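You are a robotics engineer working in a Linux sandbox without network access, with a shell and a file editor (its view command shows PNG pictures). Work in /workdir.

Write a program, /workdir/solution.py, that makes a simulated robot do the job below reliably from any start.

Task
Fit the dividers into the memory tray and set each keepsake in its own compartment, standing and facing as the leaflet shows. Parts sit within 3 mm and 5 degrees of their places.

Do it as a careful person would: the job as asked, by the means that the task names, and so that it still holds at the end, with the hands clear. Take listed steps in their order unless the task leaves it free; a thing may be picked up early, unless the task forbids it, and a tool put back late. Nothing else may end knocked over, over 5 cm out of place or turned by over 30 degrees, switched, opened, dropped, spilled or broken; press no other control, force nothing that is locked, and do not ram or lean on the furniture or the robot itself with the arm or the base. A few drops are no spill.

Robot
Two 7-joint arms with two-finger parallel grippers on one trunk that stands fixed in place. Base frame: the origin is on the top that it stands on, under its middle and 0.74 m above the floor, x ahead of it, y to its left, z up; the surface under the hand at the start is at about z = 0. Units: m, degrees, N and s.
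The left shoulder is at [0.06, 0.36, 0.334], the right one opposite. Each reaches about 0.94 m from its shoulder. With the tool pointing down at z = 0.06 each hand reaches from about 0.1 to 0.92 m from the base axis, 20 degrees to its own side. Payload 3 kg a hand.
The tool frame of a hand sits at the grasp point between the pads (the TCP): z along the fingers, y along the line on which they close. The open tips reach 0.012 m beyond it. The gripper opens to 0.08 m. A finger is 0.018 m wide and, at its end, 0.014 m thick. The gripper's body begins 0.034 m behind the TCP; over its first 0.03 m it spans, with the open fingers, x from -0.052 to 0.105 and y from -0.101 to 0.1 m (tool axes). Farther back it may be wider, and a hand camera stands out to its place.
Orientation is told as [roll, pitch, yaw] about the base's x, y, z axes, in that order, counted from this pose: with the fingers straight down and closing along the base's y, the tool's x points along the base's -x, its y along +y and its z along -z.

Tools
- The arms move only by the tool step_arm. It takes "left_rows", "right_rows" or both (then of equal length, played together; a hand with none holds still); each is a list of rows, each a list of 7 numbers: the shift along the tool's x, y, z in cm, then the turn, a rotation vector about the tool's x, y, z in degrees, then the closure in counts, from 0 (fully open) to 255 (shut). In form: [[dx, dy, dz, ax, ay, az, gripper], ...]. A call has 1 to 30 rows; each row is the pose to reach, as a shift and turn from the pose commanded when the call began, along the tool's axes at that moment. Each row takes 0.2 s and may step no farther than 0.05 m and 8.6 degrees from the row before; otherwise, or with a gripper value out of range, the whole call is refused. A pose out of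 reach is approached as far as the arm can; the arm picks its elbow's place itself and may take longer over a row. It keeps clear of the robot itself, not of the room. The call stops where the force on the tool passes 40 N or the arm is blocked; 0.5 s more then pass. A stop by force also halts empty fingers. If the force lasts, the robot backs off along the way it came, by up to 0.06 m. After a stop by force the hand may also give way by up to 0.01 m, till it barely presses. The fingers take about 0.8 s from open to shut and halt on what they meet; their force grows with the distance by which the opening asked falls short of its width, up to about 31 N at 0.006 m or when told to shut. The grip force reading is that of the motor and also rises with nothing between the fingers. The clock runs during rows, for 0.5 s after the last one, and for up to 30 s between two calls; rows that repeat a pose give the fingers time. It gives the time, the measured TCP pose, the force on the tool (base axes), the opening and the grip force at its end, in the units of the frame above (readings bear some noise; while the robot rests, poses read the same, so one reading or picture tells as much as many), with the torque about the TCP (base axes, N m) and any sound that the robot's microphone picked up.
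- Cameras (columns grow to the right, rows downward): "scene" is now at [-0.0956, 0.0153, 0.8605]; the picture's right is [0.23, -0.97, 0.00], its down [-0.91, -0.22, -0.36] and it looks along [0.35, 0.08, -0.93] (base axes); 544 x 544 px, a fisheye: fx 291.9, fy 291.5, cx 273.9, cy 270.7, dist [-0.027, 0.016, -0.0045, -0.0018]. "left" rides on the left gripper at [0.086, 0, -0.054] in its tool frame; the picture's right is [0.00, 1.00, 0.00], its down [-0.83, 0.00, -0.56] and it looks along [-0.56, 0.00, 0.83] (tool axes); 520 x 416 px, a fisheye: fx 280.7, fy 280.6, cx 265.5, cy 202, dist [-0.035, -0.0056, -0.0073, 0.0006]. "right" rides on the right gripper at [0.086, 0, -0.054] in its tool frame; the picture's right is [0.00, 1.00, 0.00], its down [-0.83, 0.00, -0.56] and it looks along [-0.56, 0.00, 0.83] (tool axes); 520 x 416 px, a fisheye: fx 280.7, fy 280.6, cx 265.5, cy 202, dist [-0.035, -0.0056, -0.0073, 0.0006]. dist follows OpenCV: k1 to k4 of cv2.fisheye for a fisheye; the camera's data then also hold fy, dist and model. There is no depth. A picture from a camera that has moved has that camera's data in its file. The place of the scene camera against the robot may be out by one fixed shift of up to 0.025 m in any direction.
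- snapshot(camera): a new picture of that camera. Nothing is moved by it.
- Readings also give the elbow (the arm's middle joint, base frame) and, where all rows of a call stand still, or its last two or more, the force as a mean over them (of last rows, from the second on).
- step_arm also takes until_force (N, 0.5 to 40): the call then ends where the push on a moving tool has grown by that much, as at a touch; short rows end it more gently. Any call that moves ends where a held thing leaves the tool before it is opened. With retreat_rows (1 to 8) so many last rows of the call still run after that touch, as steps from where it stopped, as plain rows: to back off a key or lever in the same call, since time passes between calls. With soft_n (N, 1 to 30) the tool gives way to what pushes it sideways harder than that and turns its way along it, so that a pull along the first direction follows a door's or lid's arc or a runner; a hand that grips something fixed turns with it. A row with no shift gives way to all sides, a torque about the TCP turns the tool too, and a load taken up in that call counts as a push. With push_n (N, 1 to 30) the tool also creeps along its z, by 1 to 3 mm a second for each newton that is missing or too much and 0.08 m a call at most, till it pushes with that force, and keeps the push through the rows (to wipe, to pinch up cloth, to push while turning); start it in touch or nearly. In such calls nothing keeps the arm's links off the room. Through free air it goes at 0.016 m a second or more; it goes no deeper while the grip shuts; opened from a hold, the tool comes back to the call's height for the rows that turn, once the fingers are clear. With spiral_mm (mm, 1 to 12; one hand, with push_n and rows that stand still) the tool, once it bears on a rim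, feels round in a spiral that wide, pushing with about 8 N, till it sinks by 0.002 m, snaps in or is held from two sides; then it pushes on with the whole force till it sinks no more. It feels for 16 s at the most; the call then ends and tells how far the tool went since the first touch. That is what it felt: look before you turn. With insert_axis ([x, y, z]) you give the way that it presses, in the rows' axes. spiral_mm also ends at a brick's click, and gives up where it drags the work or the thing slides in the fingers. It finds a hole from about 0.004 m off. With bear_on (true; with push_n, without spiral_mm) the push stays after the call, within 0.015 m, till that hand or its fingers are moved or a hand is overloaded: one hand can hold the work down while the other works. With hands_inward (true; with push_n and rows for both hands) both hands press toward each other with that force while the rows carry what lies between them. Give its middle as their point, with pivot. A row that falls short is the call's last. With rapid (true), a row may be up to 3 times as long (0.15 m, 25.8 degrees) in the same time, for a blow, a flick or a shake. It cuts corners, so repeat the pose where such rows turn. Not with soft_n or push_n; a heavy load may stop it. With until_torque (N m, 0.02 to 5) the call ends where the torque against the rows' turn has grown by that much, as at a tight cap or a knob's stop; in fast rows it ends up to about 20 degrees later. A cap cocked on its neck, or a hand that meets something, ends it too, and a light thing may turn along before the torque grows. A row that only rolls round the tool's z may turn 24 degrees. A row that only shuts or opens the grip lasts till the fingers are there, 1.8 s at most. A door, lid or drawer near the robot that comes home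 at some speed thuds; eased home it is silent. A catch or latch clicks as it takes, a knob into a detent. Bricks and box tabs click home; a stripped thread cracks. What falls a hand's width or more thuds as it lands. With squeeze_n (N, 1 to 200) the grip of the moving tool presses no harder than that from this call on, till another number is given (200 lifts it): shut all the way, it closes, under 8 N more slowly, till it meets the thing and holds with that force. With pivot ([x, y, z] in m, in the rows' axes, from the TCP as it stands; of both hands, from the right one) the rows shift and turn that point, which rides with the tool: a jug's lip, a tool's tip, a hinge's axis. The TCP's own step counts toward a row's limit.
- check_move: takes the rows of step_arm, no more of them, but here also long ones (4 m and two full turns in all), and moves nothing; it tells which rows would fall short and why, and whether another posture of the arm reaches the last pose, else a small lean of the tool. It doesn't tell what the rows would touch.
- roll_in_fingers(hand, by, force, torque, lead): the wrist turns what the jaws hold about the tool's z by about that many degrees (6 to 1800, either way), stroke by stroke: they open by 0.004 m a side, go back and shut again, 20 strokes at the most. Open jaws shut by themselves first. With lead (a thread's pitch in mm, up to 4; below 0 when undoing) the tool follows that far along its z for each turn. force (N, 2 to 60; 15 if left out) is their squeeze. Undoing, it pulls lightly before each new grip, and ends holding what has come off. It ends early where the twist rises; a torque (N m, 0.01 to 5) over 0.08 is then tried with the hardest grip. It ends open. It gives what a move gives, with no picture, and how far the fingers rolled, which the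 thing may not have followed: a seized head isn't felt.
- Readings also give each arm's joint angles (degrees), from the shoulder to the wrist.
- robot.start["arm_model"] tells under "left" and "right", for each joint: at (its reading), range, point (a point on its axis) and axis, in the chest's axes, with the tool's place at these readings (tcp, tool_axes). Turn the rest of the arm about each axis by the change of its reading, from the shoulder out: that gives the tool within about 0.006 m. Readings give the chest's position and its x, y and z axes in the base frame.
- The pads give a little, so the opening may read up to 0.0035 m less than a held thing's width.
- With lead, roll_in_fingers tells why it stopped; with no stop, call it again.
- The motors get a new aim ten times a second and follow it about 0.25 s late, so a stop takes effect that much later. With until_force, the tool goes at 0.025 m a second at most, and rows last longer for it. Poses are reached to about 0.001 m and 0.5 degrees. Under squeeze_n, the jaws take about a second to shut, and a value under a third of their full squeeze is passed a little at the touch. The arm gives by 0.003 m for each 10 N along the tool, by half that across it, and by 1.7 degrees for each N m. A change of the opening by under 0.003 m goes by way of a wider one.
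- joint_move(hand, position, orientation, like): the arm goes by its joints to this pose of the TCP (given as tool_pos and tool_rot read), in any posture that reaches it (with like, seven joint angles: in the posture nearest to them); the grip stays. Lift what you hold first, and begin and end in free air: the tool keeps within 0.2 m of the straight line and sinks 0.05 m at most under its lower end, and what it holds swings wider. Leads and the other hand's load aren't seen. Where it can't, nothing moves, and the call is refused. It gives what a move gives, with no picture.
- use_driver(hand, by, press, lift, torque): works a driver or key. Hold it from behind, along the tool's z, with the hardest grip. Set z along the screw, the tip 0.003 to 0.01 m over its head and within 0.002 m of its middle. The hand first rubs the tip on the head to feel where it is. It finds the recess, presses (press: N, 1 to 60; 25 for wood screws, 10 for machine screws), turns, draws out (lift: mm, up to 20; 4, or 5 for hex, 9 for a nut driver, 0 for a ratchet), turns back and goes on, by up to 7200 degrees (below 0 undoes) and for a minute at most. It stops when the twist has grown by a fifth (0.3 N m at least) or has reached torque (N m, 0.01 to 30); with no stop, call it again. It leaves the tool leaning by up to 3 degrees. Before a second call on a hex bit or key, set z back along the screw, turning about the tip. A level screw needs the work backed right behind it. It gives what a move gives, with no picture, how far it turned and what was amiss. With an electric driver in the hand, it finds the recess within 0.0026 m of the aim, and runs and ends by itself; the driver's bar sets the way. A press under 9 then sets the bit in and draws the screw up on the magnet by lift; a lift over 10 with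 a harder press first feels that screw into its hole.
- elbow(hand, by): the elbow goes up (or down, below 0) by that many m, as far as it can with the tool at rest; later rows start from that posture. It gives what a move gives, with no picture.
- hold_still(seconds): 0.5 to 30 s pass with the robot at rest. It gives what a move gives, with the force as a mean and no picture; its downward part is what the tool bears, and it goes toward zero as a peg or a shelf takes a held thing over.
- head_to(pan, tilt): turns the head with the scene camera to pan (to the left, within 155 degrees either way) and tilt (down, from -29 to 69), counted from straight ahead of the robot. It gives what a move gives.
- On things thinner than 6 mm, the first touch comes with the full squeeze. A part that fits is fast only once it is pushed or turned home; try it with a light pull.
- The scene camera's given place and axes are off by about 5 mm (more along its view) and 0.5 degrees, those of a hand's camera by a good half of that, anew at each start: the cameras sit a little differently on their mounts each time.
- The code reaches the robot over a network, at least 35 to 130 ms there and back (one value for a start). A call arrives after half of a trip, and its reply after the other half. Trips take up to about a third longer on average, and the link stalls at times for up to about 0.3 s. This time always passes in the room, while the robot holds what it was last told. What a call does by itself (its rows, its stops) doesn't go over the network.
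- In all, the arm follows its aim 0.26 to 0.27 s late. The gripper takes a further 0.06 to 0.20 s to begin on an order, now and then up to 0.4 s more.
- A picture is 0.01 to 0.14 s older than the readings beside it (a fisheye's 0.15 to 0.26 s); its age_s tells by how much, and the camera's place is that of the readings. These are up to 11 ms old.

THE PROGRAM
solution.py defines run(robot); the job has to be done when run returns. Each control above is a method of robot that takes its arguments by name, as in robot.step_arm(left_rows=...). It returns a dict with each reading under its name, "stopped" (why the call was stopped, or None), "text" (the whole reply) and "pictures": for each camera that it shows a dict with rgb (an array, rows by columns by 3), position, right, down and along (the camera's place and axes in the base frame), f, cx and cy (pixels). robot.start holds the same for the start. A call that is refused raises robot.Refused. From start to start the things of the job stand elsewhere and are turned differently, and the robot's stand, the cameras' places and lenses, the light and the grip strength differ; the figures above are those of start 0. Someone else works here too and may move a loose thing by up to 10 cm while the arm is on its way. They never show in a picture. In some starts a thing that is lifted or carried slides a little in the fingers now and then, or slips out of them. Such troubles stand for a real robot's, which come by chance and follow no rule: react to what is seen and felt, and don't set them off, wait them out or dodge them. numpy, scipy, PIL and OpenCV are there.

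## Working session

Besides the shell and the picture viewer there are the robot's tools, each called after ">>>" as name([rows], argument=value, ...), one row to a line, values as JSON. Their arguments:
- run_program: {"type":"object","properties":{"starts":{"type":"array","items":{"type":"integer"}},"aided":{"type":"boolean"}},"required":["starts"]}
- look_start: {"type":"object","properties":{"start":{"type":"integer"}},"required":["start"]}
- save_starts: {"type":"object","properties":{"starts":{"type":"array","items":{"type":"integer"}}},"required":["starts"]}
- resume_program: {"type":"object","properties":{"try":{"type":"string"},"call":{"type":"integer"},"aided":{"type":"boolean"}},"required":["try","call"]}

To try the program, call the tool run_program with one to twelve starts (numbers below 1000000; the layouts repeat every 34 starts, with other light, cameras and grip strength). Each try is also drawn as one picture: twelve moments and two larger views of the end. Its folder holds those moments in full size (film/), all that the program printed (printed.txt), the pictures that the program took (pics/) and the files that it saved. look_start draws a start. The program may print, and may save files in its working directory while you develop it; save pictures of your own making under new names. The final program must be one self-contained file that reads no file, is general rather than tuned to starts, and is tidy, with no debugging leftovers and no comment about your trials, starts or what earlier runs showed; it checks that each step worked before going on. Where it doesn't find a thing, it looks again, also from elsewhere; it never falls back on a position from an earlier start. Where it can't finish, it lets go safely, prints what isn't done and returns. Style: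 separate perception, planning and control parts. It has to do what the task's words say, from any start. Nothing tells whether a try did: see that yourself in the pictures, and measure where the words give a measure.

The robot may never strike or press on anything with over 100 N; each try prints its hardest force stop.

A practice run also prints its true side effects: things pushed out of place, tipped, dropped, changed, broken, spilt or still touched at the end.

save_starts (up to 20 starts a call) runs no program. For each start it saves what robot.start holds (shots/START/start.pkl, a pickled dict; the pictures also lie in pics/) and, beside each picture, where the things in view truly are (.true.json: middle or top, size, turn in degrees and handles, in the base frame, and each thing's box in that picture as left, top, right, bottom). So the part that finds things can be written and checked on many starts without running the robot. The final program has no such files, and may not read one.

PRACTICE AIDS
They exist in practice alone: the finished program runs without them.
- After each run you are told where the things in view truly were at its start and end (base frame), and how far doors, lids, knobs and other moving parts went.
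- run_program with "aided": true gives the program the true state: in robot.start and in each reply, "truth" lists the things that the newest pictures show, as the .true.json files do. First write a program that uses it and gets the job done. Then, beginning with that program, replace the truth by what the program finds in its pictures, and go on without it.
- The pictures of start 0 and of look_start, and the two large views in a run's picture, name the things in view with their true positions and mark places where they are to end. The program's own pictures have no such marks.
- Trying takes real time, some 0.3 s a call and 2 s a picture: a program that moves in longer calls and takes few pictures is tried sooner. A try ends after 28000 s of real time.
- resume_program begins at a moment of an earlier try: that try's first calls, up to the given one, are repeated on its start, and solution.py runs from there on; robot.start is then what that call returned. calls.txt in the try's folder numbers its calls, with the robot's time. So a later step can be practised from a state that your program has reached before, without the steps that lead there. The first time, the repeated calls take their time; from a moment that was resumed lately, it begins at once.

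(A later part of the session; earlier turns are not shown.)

View /workdir/pics/m.png

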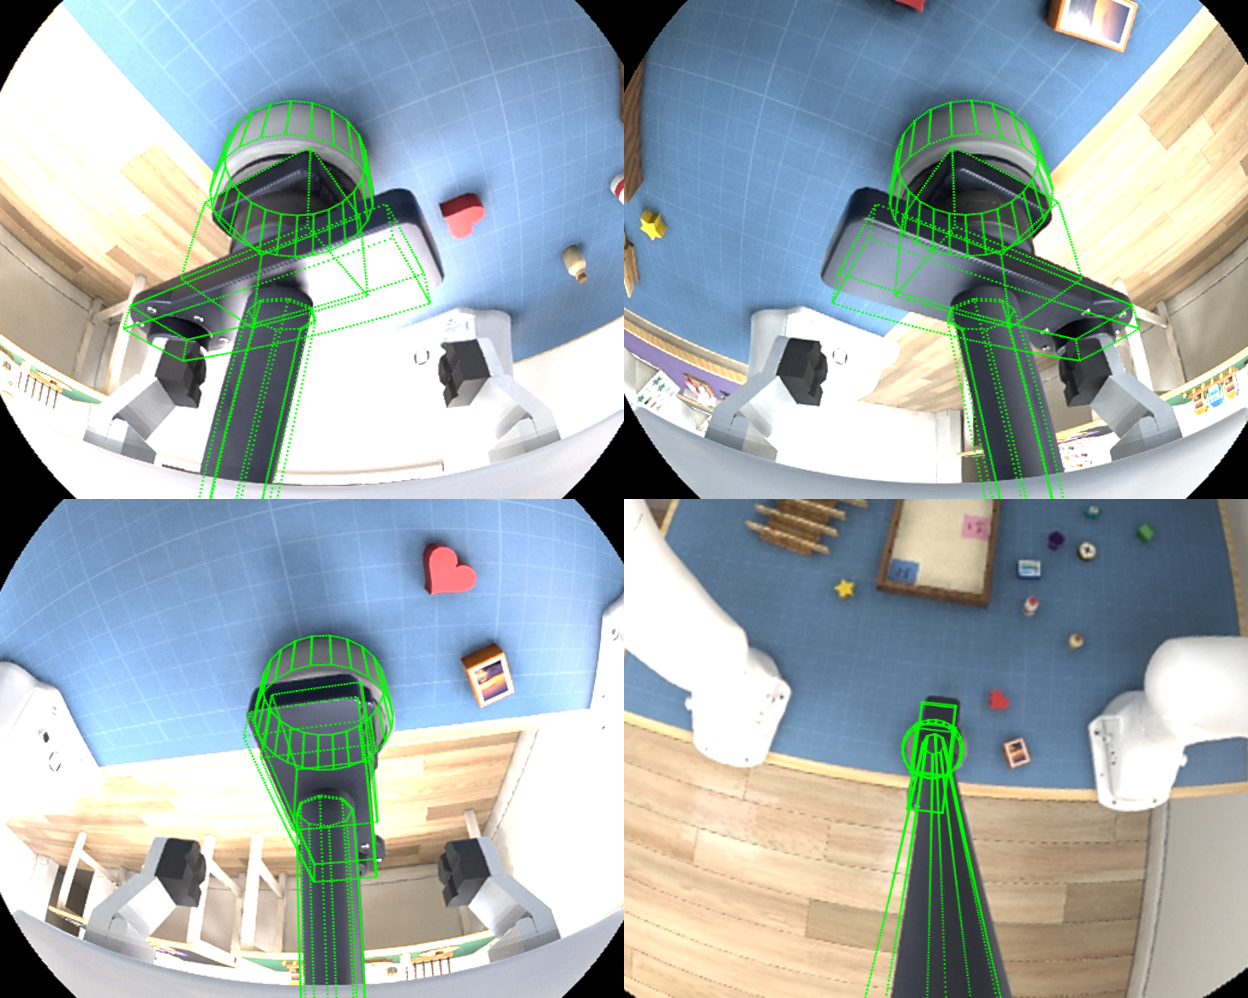

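```bash
cd /workdir; ls; wc -l src/*.py; cat build.sh; cat src/a_base.py src/b_kit.py
```

```text
__pycache__
build.sh
dev
pics
runs
shots
solution.py
src
start0
truth_all.py
  175 src/a_base.py
  171 src/b_kit.py
  101 src/b_robot.py
  404 src/c_perception.py
  246 src/d_planning.py
  101 src/e_control.py
  187 src/f_task.py
 1385 total
#!/bin/sh
cd /workdir; cat src/*.py > solution.py; [ "$1" = final ] || cat dev/wrap.py $1 >> solution.py; python -m py_compile solution.py
"""Fits the dividers into the memory tray and sets each keepsake in its compartment.

Parts of this file:
  geometry    poses and solids
  the kit     shapes of the things, and where the leaflet wants them
  perception  cameras, finding things, fitting their shapes to pictures
  planning    arm postures, clearance, paths, choice of hand and grip
  control     guarded motions of the robot
  the job     the steps in the leaflet's order, each checked before the next

Lengths are in metres (in millimetres where shapes are written down), angles in degrees,
poses are 4 x 4 matrices in the base frame.
"""
from dataclasses import dataclass, field, replace
from itertools import product

import cv2
import numpy as np
from scipy import ndimage
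from scipy.optimize import least_squares, linear_sum_assignment
from scipy.sparse.csgraph import dijkstra
from scipy.spatial import ConvexHull
from scipy.spatial.transform import Rotation

MM = 1e-3
HANDS = ("left", "right")


# ======================================================================================
# Geometry
# ======================================================================================

def turn(axis, degrees):
    """Rotation matrices about "x", "y" or "z", one for each angle."""
    k = "xyz".index(axis)
    i, j = (k + 1) % 3, (k + 2) % 3
    angle = np.radians(degrees)
    matrix = np.zeros(np.shape(angle) + (3, 3))
    matrix[..., k, k] = 1
    matrix[..., i, i] = matrix[..., j, j] = np.cos(angle)
    matrix[..., j, i] = np.sin(angle)
    matrix[..., i, j] = -np.sin(angle)
    return matrix


def pose(position=(0, 0, 0), rotation=None):
    matrix = np.eye(4)
    matrix[:3, 3] = position
    if rotation is not None:
        matrix[:3, :3] = rotation
    return matrix


def flat_pose(x, y, yaw=0.0, z=0.0):
    return pose((x, y, z), turn("z", yaw))


def twist(vector):
    """The pose of a shift (m) and a rotation vector (rad)."""
    return pose(vector[:3], Rotation.from_rotvec(vector[3:]).as_matrix())


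def inverse(frame):
    return pose(-frame[:3, :3].T @ frame[:3, 3], frame[:3, :3].T)


def apply(frame, points):
    return np.asarray(points) @ frame[:3, :3].T + frame[:3, 3]


def raised(frame, height):
    return pose((0, 0, height)) @ frame


def yaw_of(frame):
    return np.degrees(np.arctan2(frame[1, 0], frame[0, 0]))


def tilt_of(frame):
    return np.degrees(np.arccos(np.clip(frame[2, 2], -1, 1)))


def rotation_vector(matrix):
    return Rotation.from_matrix(matrix[:3, :3]).as_rotvec(degrees=True)


def difference(a, b):
    """Distance and angle between two poses."""
    return np.linalg.norm(a[:3, 3] - b[:3, 3]), np.linalg.norm(rotation_vector(inverse(a) @ b))


def nearest(frames, frame):
    return min(frames, key=lambda other: difference(other, frame)[1])


def wrap(angle, period=360.0):
    return (angle + period / 2) % period - period / 2


def unit(vector):
    return vector / (np.linalg.norm(vector, axis=-1, keepdims=True) + 1e-12)


def box(x, y, z):
    """Corners of a box from its ranges along the three axes."""
    return np.array(list(product(x, y, z)), float)


def prism(outline, bottom, top):
    return np.array([(x, y, z) for x, y in outline for z in (bottom, top)], float)


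def circle(radius, centre=(0, 0), sides=24):
    angles = np.linspace(0, 2 * np.pi, sides, endpoint=False)
    return np.column_stack([np.cos(angles), np.sin(angles)]) * radius + centre


def lathe(*rings, sides=24):
    """Corners of a round body from (radius, height) pairs."""
    return np.array([(x, y, z) for radius, z in rings for x, y in circle(radius, sides=sides)])


class Solid:
    """A union of convex pieces, each given as (paint, corners in mm)."""

    def __init__(self, *pieces, spacing=1.5):
        planes, paints, starts, points, tangents = [], [], [], [], []
        for paint, corners in pieces:
            hull = ConvexHull(corners * MM)
            _, first, face_of = np.unique(hull.equations.round(6), axis=0,
                                          return_index=True, return_inverse=True)
            starts.append(len(planes))
            planes.extend(hull.equations[first])
            paints.extend([PAINT_NAMES.index(paint)] * len(first))
            for facet, k in product(range(len(hull.simplices)), range(3)):
                if face_of[facet] < face_of[hull.neighbors[facet, k]]:
                    a, b = hull.points[np.delete(hull.simplices[facet], k)]
                    count = int(round(np.linalg.norm(b - a) / (spacing * MM)))
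                    points.extend(a + (b - a) * (i + 0.5) / count for i in range(count))
                    tangents.extend([unit(b - a)] * count)
        self.planes, self.paints, self.starts = np.array(planes), np.array(paints), np.array(starts)
        self.piece_of = np.searchsorted(self.starts, np.arange(len(planes)), side="right") - 1
        _, distinct = np.unique((np.array(points) / (0.4 * MM)).round(), axis=0, return_index=True)
        self.edge_points = np.array(points)[distinct]
        self.edge_tangents = np.array(tangents)[distinct]
        corners = np.vstack([corners for _, corners in pieces]) * MM
        self.corners = corners[ConvexHull(corners).vertices]
        self.low, self.high = corners.min(0), corners.max(0)
        self.centre = (self.low + self.high) / 2
        self.radius = np.linalg.norm(corners - self.centre, axis=1).max()

    def cast(self, origin, rays):
        """Distance to the first face that each ray meets (inf for none), and that face."""
        depth, face = np.full(len(rays), np.inf), np.zeros(len(rays), int)
        offset = self.centre - origin
        near = np.flatnonzero(offset @ offset - (rays @ offset) ** 2 < self.radius ** 2)
        if len(near):
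            slope = rays[near] @ self.planes[:, :3].T
            slope[np.abs(slope) < 1e-9] = 1e-9
            reach = -(self.planes[:, :3] @ origin + self.planes[:, 3]) / slope
            entries = np.where(slope < 0, reach, -np.inf)
            enter = np.maximum.reduceat(entries, self.starts, axis=1)
            leave = np.minimum.reduceat(np.where(slope > 0, reach, np.inf), self.starts, axis=1)
            enter[(enter > leave) | (enter < 0)] = np.inf
            piece = enter.argmin(axis=1)
            depth[near] = enter.min(axis=1)
            face[near] = np.where(self.piece_of == piece[:, None], entries, -np.inf).argmax(axis=1)
        return depth, face

    def distance(self, points):
        """About how far the points are from the solid; below 0 inside."""
        heights = points @ self.planes[:, :3].T + self.planes[:, 3]
        return np.maximum.reduceat(heights, self.starts, axis=-1).min(axis=-1)


# ======================================================================================
# The kit
# ======================================================================================

# Colours of upward faces as a camera without a colour cast sees them beside the mat.
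PAINTS = {
    "mat": (61, 80, 101), "walnut": (90, 68, 51), "lining": (184, 172, 150), "slot": (45, 34, 24),
    "pink": (174, 128, 143), "card": (70, 92, 124), "beech": (152, 128, 100), "oak": (100, 76, 55),
    "paper": (165, 160, 155), "white": (180, 176, 168), "navy": (42, 62, 108), "sky": (105, 134, 161),
    "sea": (67, 109, 117), "sand": (156, 136, 111), "orange": (148, 88, 56), "dusk": (70, 55, 66),
    "glow": (144, 98, 70), "yellow": (177, 148, 47), "red": (145, 48, 51), "teal": (40, 88, 90),
    "green": (62, 108, 62), "purple": (46, 30, 70), "brass": (106, 93, 56), "needle": (42, 44, 48),
    "glass": (134, 117, 90), "cork": (108, 82, 58), "hidden": (0, 0, 0),
}
PAINT_NAMES = list(PAINTS)
MAT, HIDDEN = PAINT_NAMES.index("mat"), PAINT_NAMES.index("hidden")

PITCH = 62          # from one compartment to the next, mm
FLOOR, RIM = 10, 34  # heights of the tray's floor and of its rim and fitted dividers, mm
SLOT_WIDTH, SLOT_DEPTH = 4.8, 4.6
GROOVES = (-84, -42, 0, 42, 84)   # across the holder, mm
GROOVE_FLOOR = 6


def print_on(paint, outline, height, layer=1):
    """A flat print on a top face."""
    return paint, prism(outline, height - 0.5, height + 0.03 * layer)


def rectangle(x, y):
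    return list(product(x, y))


def tray_solid(slots):
    half, deep = SLOT_WIDTH / 2, SLOT_DEPTH
    pieces = [("lining", box((-122, 122), (-91, 91), (0, FLOOR))),
              print_on("pink", rectangle((-58, -4), (35, 89)), FLOOR),
              print_on("card", rectangle((66, 120), (-89, -35)), FLOOR)]
    for s in (-1, 1):
        pieces += [("walnut", box((-135, 135), (91 * s, 104 * s), (0, RIM))),
                   ("walnut", box((122 * s, 135 * s), (-91, 91), (0, RIM)))]
        if slots:
            pieces += [("slot", box((x - half, x + half), (90.97 * s, (91 + deep) * s), (FLOOR, RIM + 0.03)))
                       for x in (-PITCH, 0, PITCH)]
            pieces += [("slot", box((121.97 * s, (122 + deep) * s), (y - half, y + half), (FLOOR, RIM + 0.03)))
                       for y in (-PITCH / 2, PITCH / 2)]
    return Solid(*pieces, spacing=3)


def divider_solid(length, notches, whole, notched):
    """A strip that is whole over one range of heights and notched over the other."""
    ends = [-length / 2, *(x + side for x in notches for side in (-2.4, 2.4)), length / 2]
    teeth = [("beech", box(ends[i:i + 2], (-2, 2), notched)) for i in range(0, len(ends), 2)]
    return Solid(("beech", box((-length / 2, length / 2), (-2, 2), whole)), *teeth, spacing=2)


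def holder_solid(loaded):
    pieces = [("oak", box((-60, 60), (y + 2.5 * s, y + 9 * s), (GROOVE_FLOOR, 15)))
              for y in GROOVES for s in (-1, 1)]
    if loaded:
        pieces += [("beech", box((-95, 95), (y - 2, y + 2), (GROOVE_FLOOR, GROOVE_FLOOR + 24))) for y in GROOVES]
    return Solid(("oak", box((-60, 60), (-100, 100), (0, GROOVE_FLOOR))), *pieces, spacing=4)


def photo_solid(frame_paint, x, y, bands):
    """A framed photo of half sizes x and y; bands are (paint, lower edge, upper edge)."""
    return Solid((frame_paint, box((-x, x), (-y, y), (0, 16.5))),
                 print_on("white", rectangle((2 - x, x - 2), (2 - y, y - 2)), 16.5),
                 *(print_on(paint, rectangle((4.5 - x, x - 4.5), edges), 16.5, 2) for paint, *edges in bands))


def pointed(paint, angles, tip, root, spread, bottom, top):
    """Kites from the middle outward, such as the points of a star."""
    def at(radius, angle):
        return radius * np.cos(np.radians(angle)), radius * np.sin(np.radians(angle))
    return [(paint, prism([(0, 0), at(root, a - spread), at(tip, a), at(root, a + spread)], bottom, top))
            for a in angles]


HALF_HEART = [(0, -15.5), (4.5, -10.3), (13.5, -2.5), (17.3, 2.5), (19, 8), (17.8, 13), (14.3, 16.3),
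              (9, 17.4), (4, 15.5), (0, 10)]

TRAY = tray_solid(slots=True)
HOLDER, LOADED_HOLDER = holder_solid(loaded=False), holder_solid(loaded=True)
LEAFLET = Solid(("paper", np.vstack([box((-210, 210), (-96, 96), (0,)), box((-210, 210), (38, 42), (265,))])),
                spacing=10)
LONG_DIVIDER = divider_solid(252, (-PITCH, 0, PITCH), whole=(0, 12), notched=(12, 24))
SHORT_DIVIDER = divider_solid(190, (-PITCH / 2, PITCH / 2), whole=(12, 24), notched=(0, 12))
BEACH_PHOTO = photo_solid("navy", 22, 17, [("sand", -12.5, -7), ("sea", -7, 2), ("sky", 2, 12.5)])
SUNSET_PHOTO = photo_solid("orange", 17, 22, [("dusk", -17.5, -3), ("glow", -3, 9), ("dusk", 9, 17.5)])
STAR = Solid(*pointed("yellow", range(90, 450, 72), 20, 10.8, 36, 0, 16))
HEART = Solid(*(("red", prism([(s * x, y) for x, y in HALF_HEART], 0, 16)) for s in (-1, 1)))
COMPASS = Solid(("brass", lathe((18, 0), (18, 14.5), (16.7, 16))), print_on("white", circle(15.2), 16),
                *pointed("needle", range(0, 360, 90), 14.3, 3.3, 45, 15.5, 16.06))
BOAT = Solid(("teal", prism([(-21, 0), (21, 0), *rectangle((-10, 10), (-11, 11))], 0, 13)),
             ("white", box((-8, 8), (-6, 6), (13, 22))), ("teal", lathe((3, 22), (3, 30), sides=10)))
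HUT = Solid(("green", np.vstack([box((-15, 15), (-13.8, 13.8), (0, 22)), box((0,), (-13.8, 13.8), (33,))])),
            ("white", box((-5, 5), (-14, 14), (0, 18))))
PAIL = Solid(("purple", lathe((12.3, 0), (16.5, 27))))
BOTTLE = Solid(("glass", lathe((12.3, 0), (12.3, 23.5), (6.8, 30.5))),
               ("glass", lathe((6.6, 30.5), (6.6, 35.5), sides=16)),
               ("cork", lathe((5.5, 35.5), (5.8, 41), sides=16)))
LIGHTHOUSE = Solid(("white", lathe((13, 0), (12.3, 7), sides=16)), ("red", lathe((12.3, 7), (11.4, 15), sides=16)),
                   ("white", lathe((11.4, 15), (9.7, 31), sides=16)), ("white", lathe((11, 31), (11, 33), sides=16)),
                   ("red", lathe((5.5, 33), (5.5, 40), sides=12)), ("red", lathe((7.5, 40), (0.2, 46), sides=12)))




@dataclass(frozen=True)
class Grip:
    """A way to hold a thing, in its own frame (mm): the pads close along y turned by angle."""
    width: float
    tips: float      # height of the fingertips over the thing's base
    angle: float = 0
    x: float = 0
    y: float = 0
    cost: float = 0  # of a grip that is only second best


@dataclass(eq=False)
class Thing:
    name: str
    solid: Solid
    period: int = 360    # the turn after which it looks the same
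    pose: np.ndarray = None

    def alike(self, frame):
        """The poses that can't be told from this one."""
        return [frame @ flat_pose(0, 0, angle) for angle in range(0, 360, self.period)]


@dataclass(eq=False)
class Part(Thing):
    place: np.ndarray = None    # in the tray's frame
    grips: tuple = ()
    fitted: bool = False

    @property
    def is_divider(self):
        return self.solid in (LONG_DIVIDER, SHORT_DIVIDER)


ROUND = 15        # the period of a round thing: the steps in which grips on it are tried
OVERHANG = 79     # how far a held divider reaches out under the hand's camera, mm


def leaflet_steps():
    """The parts, in the order in which the leaflet has them fitted."""
    def part(name, solid, period, column, row, *grips, yaw=0):
        place = flat_pose(column * PITCH * MM, row * PITCH * MM, yaw, FLOOR * MM)
        if 180 % period:
            grips += tuple(replace(grip, angle=grip.angle + 180) for grip in grips)
        return Part(name, solid, period, place=place, grips=grips)

    long_grip, short_grip = (Grip(4, 12, x=OVERHANG - half) for half in (126, 95))
    return [
        *(part("long divider", LONG_DIVIDER, 180, 0, row, long_grip) for row in (0.5, -0.5)),
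        *(part("short divider", SHORT_DIVIDER, 180, column, 0, short_grip, yaw=90) for column in (-1, 0, 1)),
        part("beach photo", BEACH_PHOTO, 360, -1.5, 1, Grip(34, 10), Grip(44, 10, 90, cost=0.5)),
        part("star", STAR, 72, 0.5, 1, Grip(35, 9.5, y=2.5)),
        part("lighthouse", LIGHTHOUSE, ROUND, 1.5, 1, Grip(22, 20)),
        part("boat", BOAT, 180, -1.5, 0, Grip(12, 15), Grip(16, 15, 90, cost=1)),
        part("compass", COMPASS, 90, -0.5, 0, Grip(36, 9), Grip(36, 9, 30), Grip(36, 9, 60)),
        part("heart", HEART, 360, 0.5, 0, Grip(33, 9, 41, -3.3, 3.8), Grip(33, 9, -41, 3.3, 3.8),
             Grip(38, 9, 90, y=7, cost=1), Grip(33, 9, y=1, cost=2)),
        part("beach hut", HUT, 180, 1.5, 0, Grip(28, 24), Grip(30, 14, 90, cost=1)),
        part("sand bottle", BOTTLE, ROUND, -1.5, -1, Grip(24.6, 14)),
        part("sunset photo", SUNSET_PHOTO, 360, -0.5, -1, Grip(34, 10, 90), Grip(44, 10, cost=0.5)),
        part("pail", PAIL, ROUND, 0.5, -1, Grip(33, 20)),
    ]
```

```bash
cd /workdir; cat src/b_robot.py src/d_planning.py
```

```text
# ======================================================================================
# The robot's body
# ======================================================================================

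SHOULDER = np.array([0.06, -0.36, 0.334])   # of the right arm; the left one is its mirror image
UPPER_ARM, FOREARM, WRIST_TO_TCP = np.array([[0.0825, 0, 0.316], [-0.0825, 0, 0.384], [-0.088, 0, 0.207]])
MIRROR = {"left": np.diag([1.0, -1, 1, 1]), "right": np.eye(4)}
JOINT_LOW = np.array([-164, -99, -164, 6, -164, -33, -209])
JOINT_HIGH = np.array([164, 99, 164, 174, 164, 179, 119])
PARKED = np.array([0.0, -30, 0, 90, 0, 120, 0])
DOWN = pose(rotation=np.diag([-1.0, 1, -1]))   # the tool's axes at roll, pitch and yaw 0
TIP = 0.012                                    # the fingertips' reach beyond the TCP
FULL_OPENING = 0.08

STAND = Solid(("hidden", lathe((52, 0), (52, 50))), ("hidden", box((-50, 58), (-30, 30), (50, 120))),
              ("hidden", np.vstack([prism(circle(26, (-20, 0), 8), 120, 121),
                                    prism(circle(26, (-150, 0), 8), 780, 781)])),
              *(("hidden", prism([(x, side * 360 + s * y) for x, y in ((-95, 55), (-40, 95), (90, 95), (135, 40))
                                  for s in (-1, 1)], 0, 25)) for side in (-1, 1)), spacing=10)
FINGERS = {side: Solid(("hidden", box((-9, 9), (0, 14 * side), (-10, 12))),
                       ("hidden", np.vstack([box((-9, 9), (5 * side, 14 * side), (-10,)),
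                                             box((-11, 11), (13 * side, 26 * side), (-26, -34))])))
           for side in (-1, 1)}
PALM = Solid(("hidden", box((-24, 24), (-101, 101), (-34, -95))),
             ("hidden", box((-52, 105), (-22, 22), (-42, -95))), spacing=4)

# Balls that cover each link, from the foot to the hand: x, y, z and radius in the link's frame, mm.
LINK_BALLS = [np.array(balls) * MM for balls in (
    [(0, 0, -300, 75), (-75, 0, -290, 95), (0, 0, -240, 68), (0, 0, -175, 62), (0, 0, -110, 64)],
    [(0, -55, 0, 66), (0, 55, 0, 66)],
    [(0, 0, 100, 64), (0, 0, 175, 60), (20, 0, 250, 62), (82, -50, 316, 62), (82, 50, 316, 62)],
    [(-65, 0, 70, 62), (-82, 0, 150, 58)],
    [(0, 0, -170, 62), (0, -65, -90, 45), (0, 65, -90, 45), (0, -65, 0, 58), (0, 65, 0, 58)],
    [(-10, 0, 0, 58), (-88, 0, -30, 55), (-88, 0, 30, 50)],
    [(0, 0, -130, 48), (0, -65, -130, 30), (0, 65, -130, 30), (45, 0, -85, 20), (85, 0, -62, 30),
     (-33, 0, -66, 27), *((0, y, -62, 30) for y in (-78, -39, 0, 39, 78)), (0, -30, -18, 20), (0, 30, -18, 20)])]
BALL_LINK = np.concatenate([[link] * len(balls) for link, balls in enumerate(LINK_BALLS)])
BALL_RADIUS = np.vstack(LINK_BALLS)[:, 3]


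def link_frames(hand, joints):
    """The frames of the links that carry balls, the tool last, for one posture or many."""
    q = np.moveaxis(np.asarray(joints, float), -1, 0)
    upper = turn("z", q[0]) @ turn("y", q[1]) @ turn("z", q[2])
    fore = upper @ turn("y", q[3])
    rolled = fore @ turn("z", q[4])
    bent = rolled @ turn("y", q[5])
    elbow = SHOULDER + upper @ UPPER_ARM
    wrist = elbow + fore @ FOREARM
    links = [(np.eye(3), SHOULDER), (turn("z", q[0]), SHOULDER), (upper, SHOULDER), (fore, elbow),
             (rolled, wrist), (bent, wrist), (bent @ turn("z", q[6]), wrist + bent @ WRIST_TO_TCP)]
    frames = np.tile(np.eye(4), (len(links), *q.shape[1:], 1, 1))
    for frame, (axes, origin) in zip(frames, links):
        frame[..., :3, :3], frame[..., :3, 3] = axes, origin
    return MIRROR[hand] @ frames @ MIRROR[hand]


def tool_at(hand, joints):
    return link_frames(hand, joints)[-1]


def carried(frames, points):
    """The points, given in each of the frames, in the base frame."""
    return points @ np.swapaxes(frames[..., :3, :3], -1, -2) + frames[..., None, :3, 3]


def ball_centres(frames):
    return np.concatenate([carried(frame, balls[:, :3]) for frame, balls in zip(frames, LINK_BALLS)], axis=-2)


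def body_balls(joints, looking=None):
    """Centres and radii of balls that cover both arms, but for the hand that is looking."""
    return np.vstack([np.column_stack([ball_centres(link_frames(hand, joints[hand])), BALL_RADIUS + 0.012])
                      [(BALL_LINK < 5) | (hand != looking)] for hand in HANDS])


def postures(hand, tool, margin=4.0):
    """Joint angles that put the tool at this pose, sampled over the last joint."""
    tool = MIRROR[hand] @ tool @ MIRROR[hand]
    q7, branch = np.array(list(product(np.arange(JOINT_LOW[6], JOINT_HIGH[6], 2.0), (-1, 1)))).T
    bent = tool[:3, :3] @ turn("z", -q7)
    wrist = tool[:3, 3] - SHOULDER - bent @ WRIST_TO_TCP
    upper, fore = np.linalg.norm([UPPER_ARM, FOREARM], axis=1)
    straight = np.arctan2(UPPER_ARM[0], UPPER_ARM[2]) - np.arctan2(FOREARM[0], FOREARM[2])
    with np.errstate(invalid="ignore"):
        q4 = np.degrees(straight + np.arccos(((wrist ** 2).sum(axis=1) - upper ** 2 - fore ** 2)
                                             / (2 * upper * fore)))
        from_fore = turn("y", -q4) @ UPPER_ARM + FOREARM
        from_bent = np.einsum("nji,nj->ni", bent, wrist)
        spread = np.arccos(from_fore[:, 2] / np.hypot(from_bent[:, 0], from_bent[:, 2]))
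    q6 = wrap(np.degrees(branch * spread - np.arctan2(from_bent[:, 0], from_bent[:, 2])) - 90) + 90
    unrolled = np.einsum("nij,nj->ni", turn("y", q6), from_bent)
    q5 = wrap(np.degrees(np.arctan2(0, from_fore[:, 0]) - np.arctan2(unrolled[:, 1], unrolled[:, 0])))
    arm = bent @ turn("y", -q6) @ turn("z", -q5) @ turn("y", -q4)
    q1, q3 = np.degrees(np.arctan2([arm[:, 1, 2], arm[:, 2, 1]], [arm[:, 0, 2], -arm[:, 2, 0]]))
    q2 = np.degrees(np.arccos(np.clip(arm[:, 2, 2], -1, 1)))
    joints = np.vstack([np.column_stack([*shoulder, q4, q5, q6, q7])
                        for shoulder in ((q1, q2, q3), (wrap(q1 + 180), -q2, wrap(q3 + 180)))])
    return joints[np.all((joints > JOINT_LOW + margin) & (joints < JOINT_HIGH - margin), axis=1)]


# ======================================================================================
# Planning
# ======================================================================================

HOVER = 0.075       # over a grip or a place: the hand's camera has it in the middle of its picture
HEADROOM = 0.06     # all that lies on the table is lower than this
WALL_GAP = 0.14     # walls may stand this near to the mat
PICK_GAP, RELEASE_GAP = 0.008, 0.002   # between each open finger and the thing
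JOINT_WEIGHT = np.array([1.5, 1.5, 1, 1, 0.7, 0.7, 0.3]) / 180
SELF_PAIRS = np.nonzero(BALL_LINK - BALL_LINK[:, None] >= 3)


def other(hand):
    return HANDS[1 - HANDS.index(hand)]


def effort(start, goal):
    return np.linalg.norm((goal - start) * JOINT_WEIGHT, axis=-1)


class Space:
    """The room that one arm has, with the other arm at rest and perhaps a load in the hand."""

    def __init__(self, scene, hand, other_joints=PARKED, load=None):
        self.scene, self.hand, self.load = scene, hand, load
        self.other = ball_centres(link_frames(other(hand), other_joints))

    def _gaps(self, centres, radii):
        """How far the balls are from the walls, the leaflet, the stand and the other arm."""
        low, high = self.scene.table.low - WALL_GAP, self.scene.table.high + WALL_GAP
        x, y = centres[..., 0], centres[..., 1]
        between = ((centres ** 2).sum(axis=-1, keepdims=True) + (self.other ** 2).sum(axis=-1)
                   - 2 * centres @ self.other.T)
        gaps = [high[0] - x, high[1] - y, y - low[1], STAND.distance(centres) - 0.005,
                (np.sqrt(between.clip(0)) - BALL_RADIUS).min(axis=-1) - 0.01]
        if self.scene.leaflet.pose is not None:
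            gaps.append(LEAFLET.distance(apply(inverse(self.scene.leaflet.pose), centres)) - 0.015)
        return (np.min(gaps, axis=0) - radii).min(axis=-1)

    def clearance(self, joints, travelling=False):
        """The least gap in each posture. A travelling hand must also keep above the table's things."""
        frames = link_frames(self.hand, joints)
        centres, (first, second) = ball_centres(frames), SELF_PAIRS
        moving, high = BALL_LINK > 1, (BALL_LINK > 1) & (travelling | (BALL_LINK < 6))
        gaps = [self._gaps(centres[:, moving], BALL_RADIUS[moving]),
                (centres[:, high, 2] - BALL_RADIUS[high]).min(axis=1) - HEADROOM,
                (np.linalg.norm(centres[:, first] - centres[:, second], axis=-1)
                 - BALL_RADIUS[first] - BALL_RADIUS[second]).min(axis=1)]
        if travelling:
            points = carried(frames[-1], np.array([(0, 0, TIP)]) if self.load is None else self.load)
            own = np.linalg.norm(points[:, :, None] - centres[:, None, BALL_LINK < 4], axis=-1)
            gaps += [self._gaps(points, 0.0), points[..., 2].min(axis=1) - HEADROOM,
                     (own - BALL_RADIUS[BALL_LINK < 4]).min(axis=(1, 2)) - 0.01]
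            if self.load is not None:
                gaps.append(-frames[-1][:, 2, 2] - 0.4)
        return np.min(gaps, axis=0)

    def options(self, tool, travelling=False):
        """Clear postures for a pose of the tool, and how awkward each is."""
        joints = postures(self.hand, tool)
        room = np.minimum(joints - JOINT_LOW, JOINT_HIGH - joints)
        costs = (3 * np.exp(-room / 12).sum(axis=1) + (np.abs(joints[:, [2, 4]]) / 110).sum(axis=1) ** 2
                 + np.maximum(np.abs(joints[:, 0]) - 90, 0) / 45 + np.exp((35 - joints[:, 3]) / 12))
        best = np.argsort(costs)[:120]
        if not len(best):
            return joints, costs
        gap = self.clearance(joints[best], travelling)
        return joints[best][gap > 0], (costs[best] + 1.5 * np.exp(-gap / 0.015))[gap > 0]

    def approach(self, tool):
        """The cost and the posture of hovering over a pose that can then be reached straight down."""
        low, low_costs = self.options(tool)
        high, high_costs = self.options(raised(tool, HOVER)) if len(low) else (low, low_costs)
        if len(high):
            change = np.abs(low[:, None] - high).max(axis=-1)
            costs = np.where(change < 40, (low_costs[:, None] + high_costs) / 2 + change / 60, np.inf).min(axis=0)
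            if np.isfinite(costs.min()):
                return costs.min(), high[costs.argmin()]
        return np.inf, None

    def path(self, start, goal):
        """Postures between which the joints can move evenly, from start to goal; None if there are none."""
        least = min(0, *self.clearance(np.array([start, goal]), travelling=True)) - 1e-6

        def free(a, b):
            steps = np.linspace(a, b, 2 + int(np.abs(b - a).max() / 3))
            return self.clearance(steps, travelling=True).min() >= least

        if free(start, goal):
            return [goal]
        random = np.random.default_rng(0)
        nodes = random.uniform([-150, -80, -60, 50, -30, -15, -200], [150, 60, 60, 165, 30, 15, 110], (500, 7))
        nodes[:, 5] += 180 - nodes[:, 1] - nodes[:, 3]
        nodes[:200] = np.linspace(start, goal, 200) + random.normal(0, 16, (200, 7))
        nodes = nodes[np.all((nodes > JOINT_LOW + 8) & (nodes < JOINT_HIGH - 8), axis=1)]
        nodes = np.vstack([start, goal, nodes[self.clearance(nodes, travelling=True) > 0.01]])
        lengths = effort(nodes[:, None], nodes) ** 1.3 + 0.15
        known_free = set()
        for _ in range(500):
            distance, previous = dijkstra(lengths, indices=1, return_predecessors=True)
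            if np.isinf(distance[0]):
                break
            route = [0]
            while route[-1] != 1:
                route.append(previous[route[-1]])
            for edge in zip(route, route[1:]):
                if edge not in known_free and not free(*nodes[list(edge)]):
                    lengths[edge] = lengths[edge[::-1]] = 0
                    break
                known_free.add(edge)
            else:
                return list(nodes[route[1:]])
        return None


def hand_gap(tool, opening, obstacles):
    """How far the fingers and the palm are from the table and from (solid, pose) pairs."""
    pieces = [(PALM, tool), *((finger, tool @ pose((0, side * opening / 2, 0))) for side, finger in FINGERS.items())]
    gap = min(apply(frame, piece.corners)[:, 2].min() for piece, frame in pieces)
    for (piece, frame), (solid, place) in product(pieces, obstacles):
        relative = inverse(place) @ frame
        if np.linalg.norm(apply(relative, piece.centre) - solid.centre) < piece.radius + solid.radius:
            gap = min(gap, solid.distance(apply(relative, piece.edge_points)).min(),
                      piece.distance(apply(inverse(relative), solid.edge_points)).min())
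    return gap


def hold_of(grip, lean=0):
    """The tool's pose in the frame of the thing that it holds."""
    return flat_pose(grip.x * MM, grip.y * MM, grip.angle, grip.tips * MM + TIP) @ DOWN @ pose(rotation=turn("y", lean))


def viewpoint(point, distance, yaw, lean=0):
    """A pose of the tool from which its camera looks at a point."""
    axes = turn("z", yaw) @ DOWN[:3, :3] @ turn("y", lean)
    return pose(point - axes @ (CAMERA_PLACE + distance * CAMERA_AXIS), axes)


@dataclass
class Stop:
    """One end of a transfer: the thing's pose there, and the posture that hovers over it."""
    cost: float
    frame: np.ndarray
    joints: np.ndarray
    opening: float
    lift: float = 0.0    # how far over its place the thing is let go, for the fingers to have room


@dataclass
class Transfer:
    cost: float
    hand: str
    grip: Grip
    hold: np.ndarray
    pick: Stop
    place: Stop
    final: bool = True


class Planner:
    """Chooses the hand, the grip and the postures for moving a part."""

    def __init__(self, scene):
        self.scene = scene
        self.refused = []    # (hand, tool pose) that the robot would not reach

    def _approach(self, hand, tool):
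        if any(hand == which and np.all(np.less(difference(tool, frame), (0.02, 12))) for which, frame in self.refused):
            return np.inf, None
        return Space(self.scene, hand).approach(tool)

    def pick_stop(self, part, hand, grip, hold, frame):
        cost, joints = self._approach(hand, frame @ hold)
        if joints is not None:
            for gap in (PICK_GAP, PICK_GAP / 2):
                opening = grip.width * MM + 2 * gap
                room = hand_gap(frame @ hold, opening, self.scene.solids(part))
                if room > 1.5 * MM:
                    return Stop(cost + PICK_GAP / gap + np.exp(-room / 0.004), frame, joints, opening)
        return None

    def place_stop(self, part, hand, grip, hold, frame):
        cost, joints = self._approach(hand, frame @ hold)
        if joints is not None:
            opening = grip.width * MM + 2 * RELEASE_GAP
            lift, room = self.release_lift(part, frame @ hold, opening)
            if lift is not None:
                return Stop(cost + lift / 0.008 + np.exp(-room / 0.003), frame, joints, opening, lift)
        return None

    def release_lift(self, part, tool, opening):
        """How far the tool must stay over a pose for the fingers to open there, and their room then."""
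        lift, obstacles = 0.0, self.scene.solids(part)
        while lift < 0.022:
            room = hand_gap(raised(tool, lift), opening, obstacles)
            if room > 1.0 * MM:
                return lift, room
            lift += max(1.05 * MM - room, 1.0 * MM)
        return None, 0.0

    def transfer(self, part, origin, destinations, lean=0):
        """The best way to move the part from one pose to any of some others, or None."""
        transfers = []
        for hand, grip in product(HANDS, part.grips):
            hold = hold_of(grip, lean)
            picks = [stop for frame in part.alike(origin) if (stop := self.pick_stop(part, hand, grip, hold, frame))]
            places = [stop for frame in (destinations if picks else ())
                      if (stop := self.place_stop(part, hand, grip, hold, frame))]
            transfers += [Transfer(grip.cost + pick.cost + place.cost + effort(pick.joints, place.joints),
                                   hand, grip, hold, pick, place) for pick, place in product(picks, places)]
        return min(transfers, key=lambda transfer: transfer.cost, default=None)

    def free_spots(self, part):
        """Places on the table with room round them, the handiest first."""
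        points = np.array(list(product(np.arange(0.14, 0.56, 0.04), np.arange(-0.4, 0.41, 0.04), [0.01])))
        room = np.min([solid.distance(apply(inverse(frame), points))
                       for solid, frame in [*self.scene.solids(part), (STAND, np.eye(4))]], axis=0)
        good = (room > part.solid.radius + 0.025) & self.scene.table.holds(points, 0.06)
        awkward = np.linalg.norm(points[:, :2] - (0.35, 0), axis=1) - 2 * np.minimum(room, part.solid.radius + 0.06)
        return points[good][np.argsort(awkward[good])]

    def next_move(self, part):
        """A transfer to the part's place or, failing that, to a spot from which there is one."""
        targets = part.alike(self.scene.target(part))
        direct = self.transfer(part, part.pose, targets)
        if direct and direct.cost < 12:
            return direct
        for spot, lean in product(self.free_spots(part)[::3][:6], (0, -20, 20, -35, 35, -50, 50)):
            frames = [flat_pose(*spot[:2], yaw) for yaw in range(0, 360, 30)]
            staging = self.transfer(part, part.pose, frames, lean)
            if staging and self.transfer(part, staging.place.frame, targets):
                staging.final = False
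                return staging if not direct or staging.cost < direct.cost - 3 else direct
        return direct

    def viewing(self, hand, tools, start):
        """The handiest of these poses of the tool with its posture, as (cost, pose, posture)."""
        best = np.inf, None, None
        for tool in tools:
            joints, costs = Space(self.scene, hand).options(tool, travelling=True)
            if len(joints):
                costs = costs + effort(start, joints)
                best = min(best, (costs.min(), tool, joints[costs.argmin()]), key=lambda option: option[0])
        return best
```

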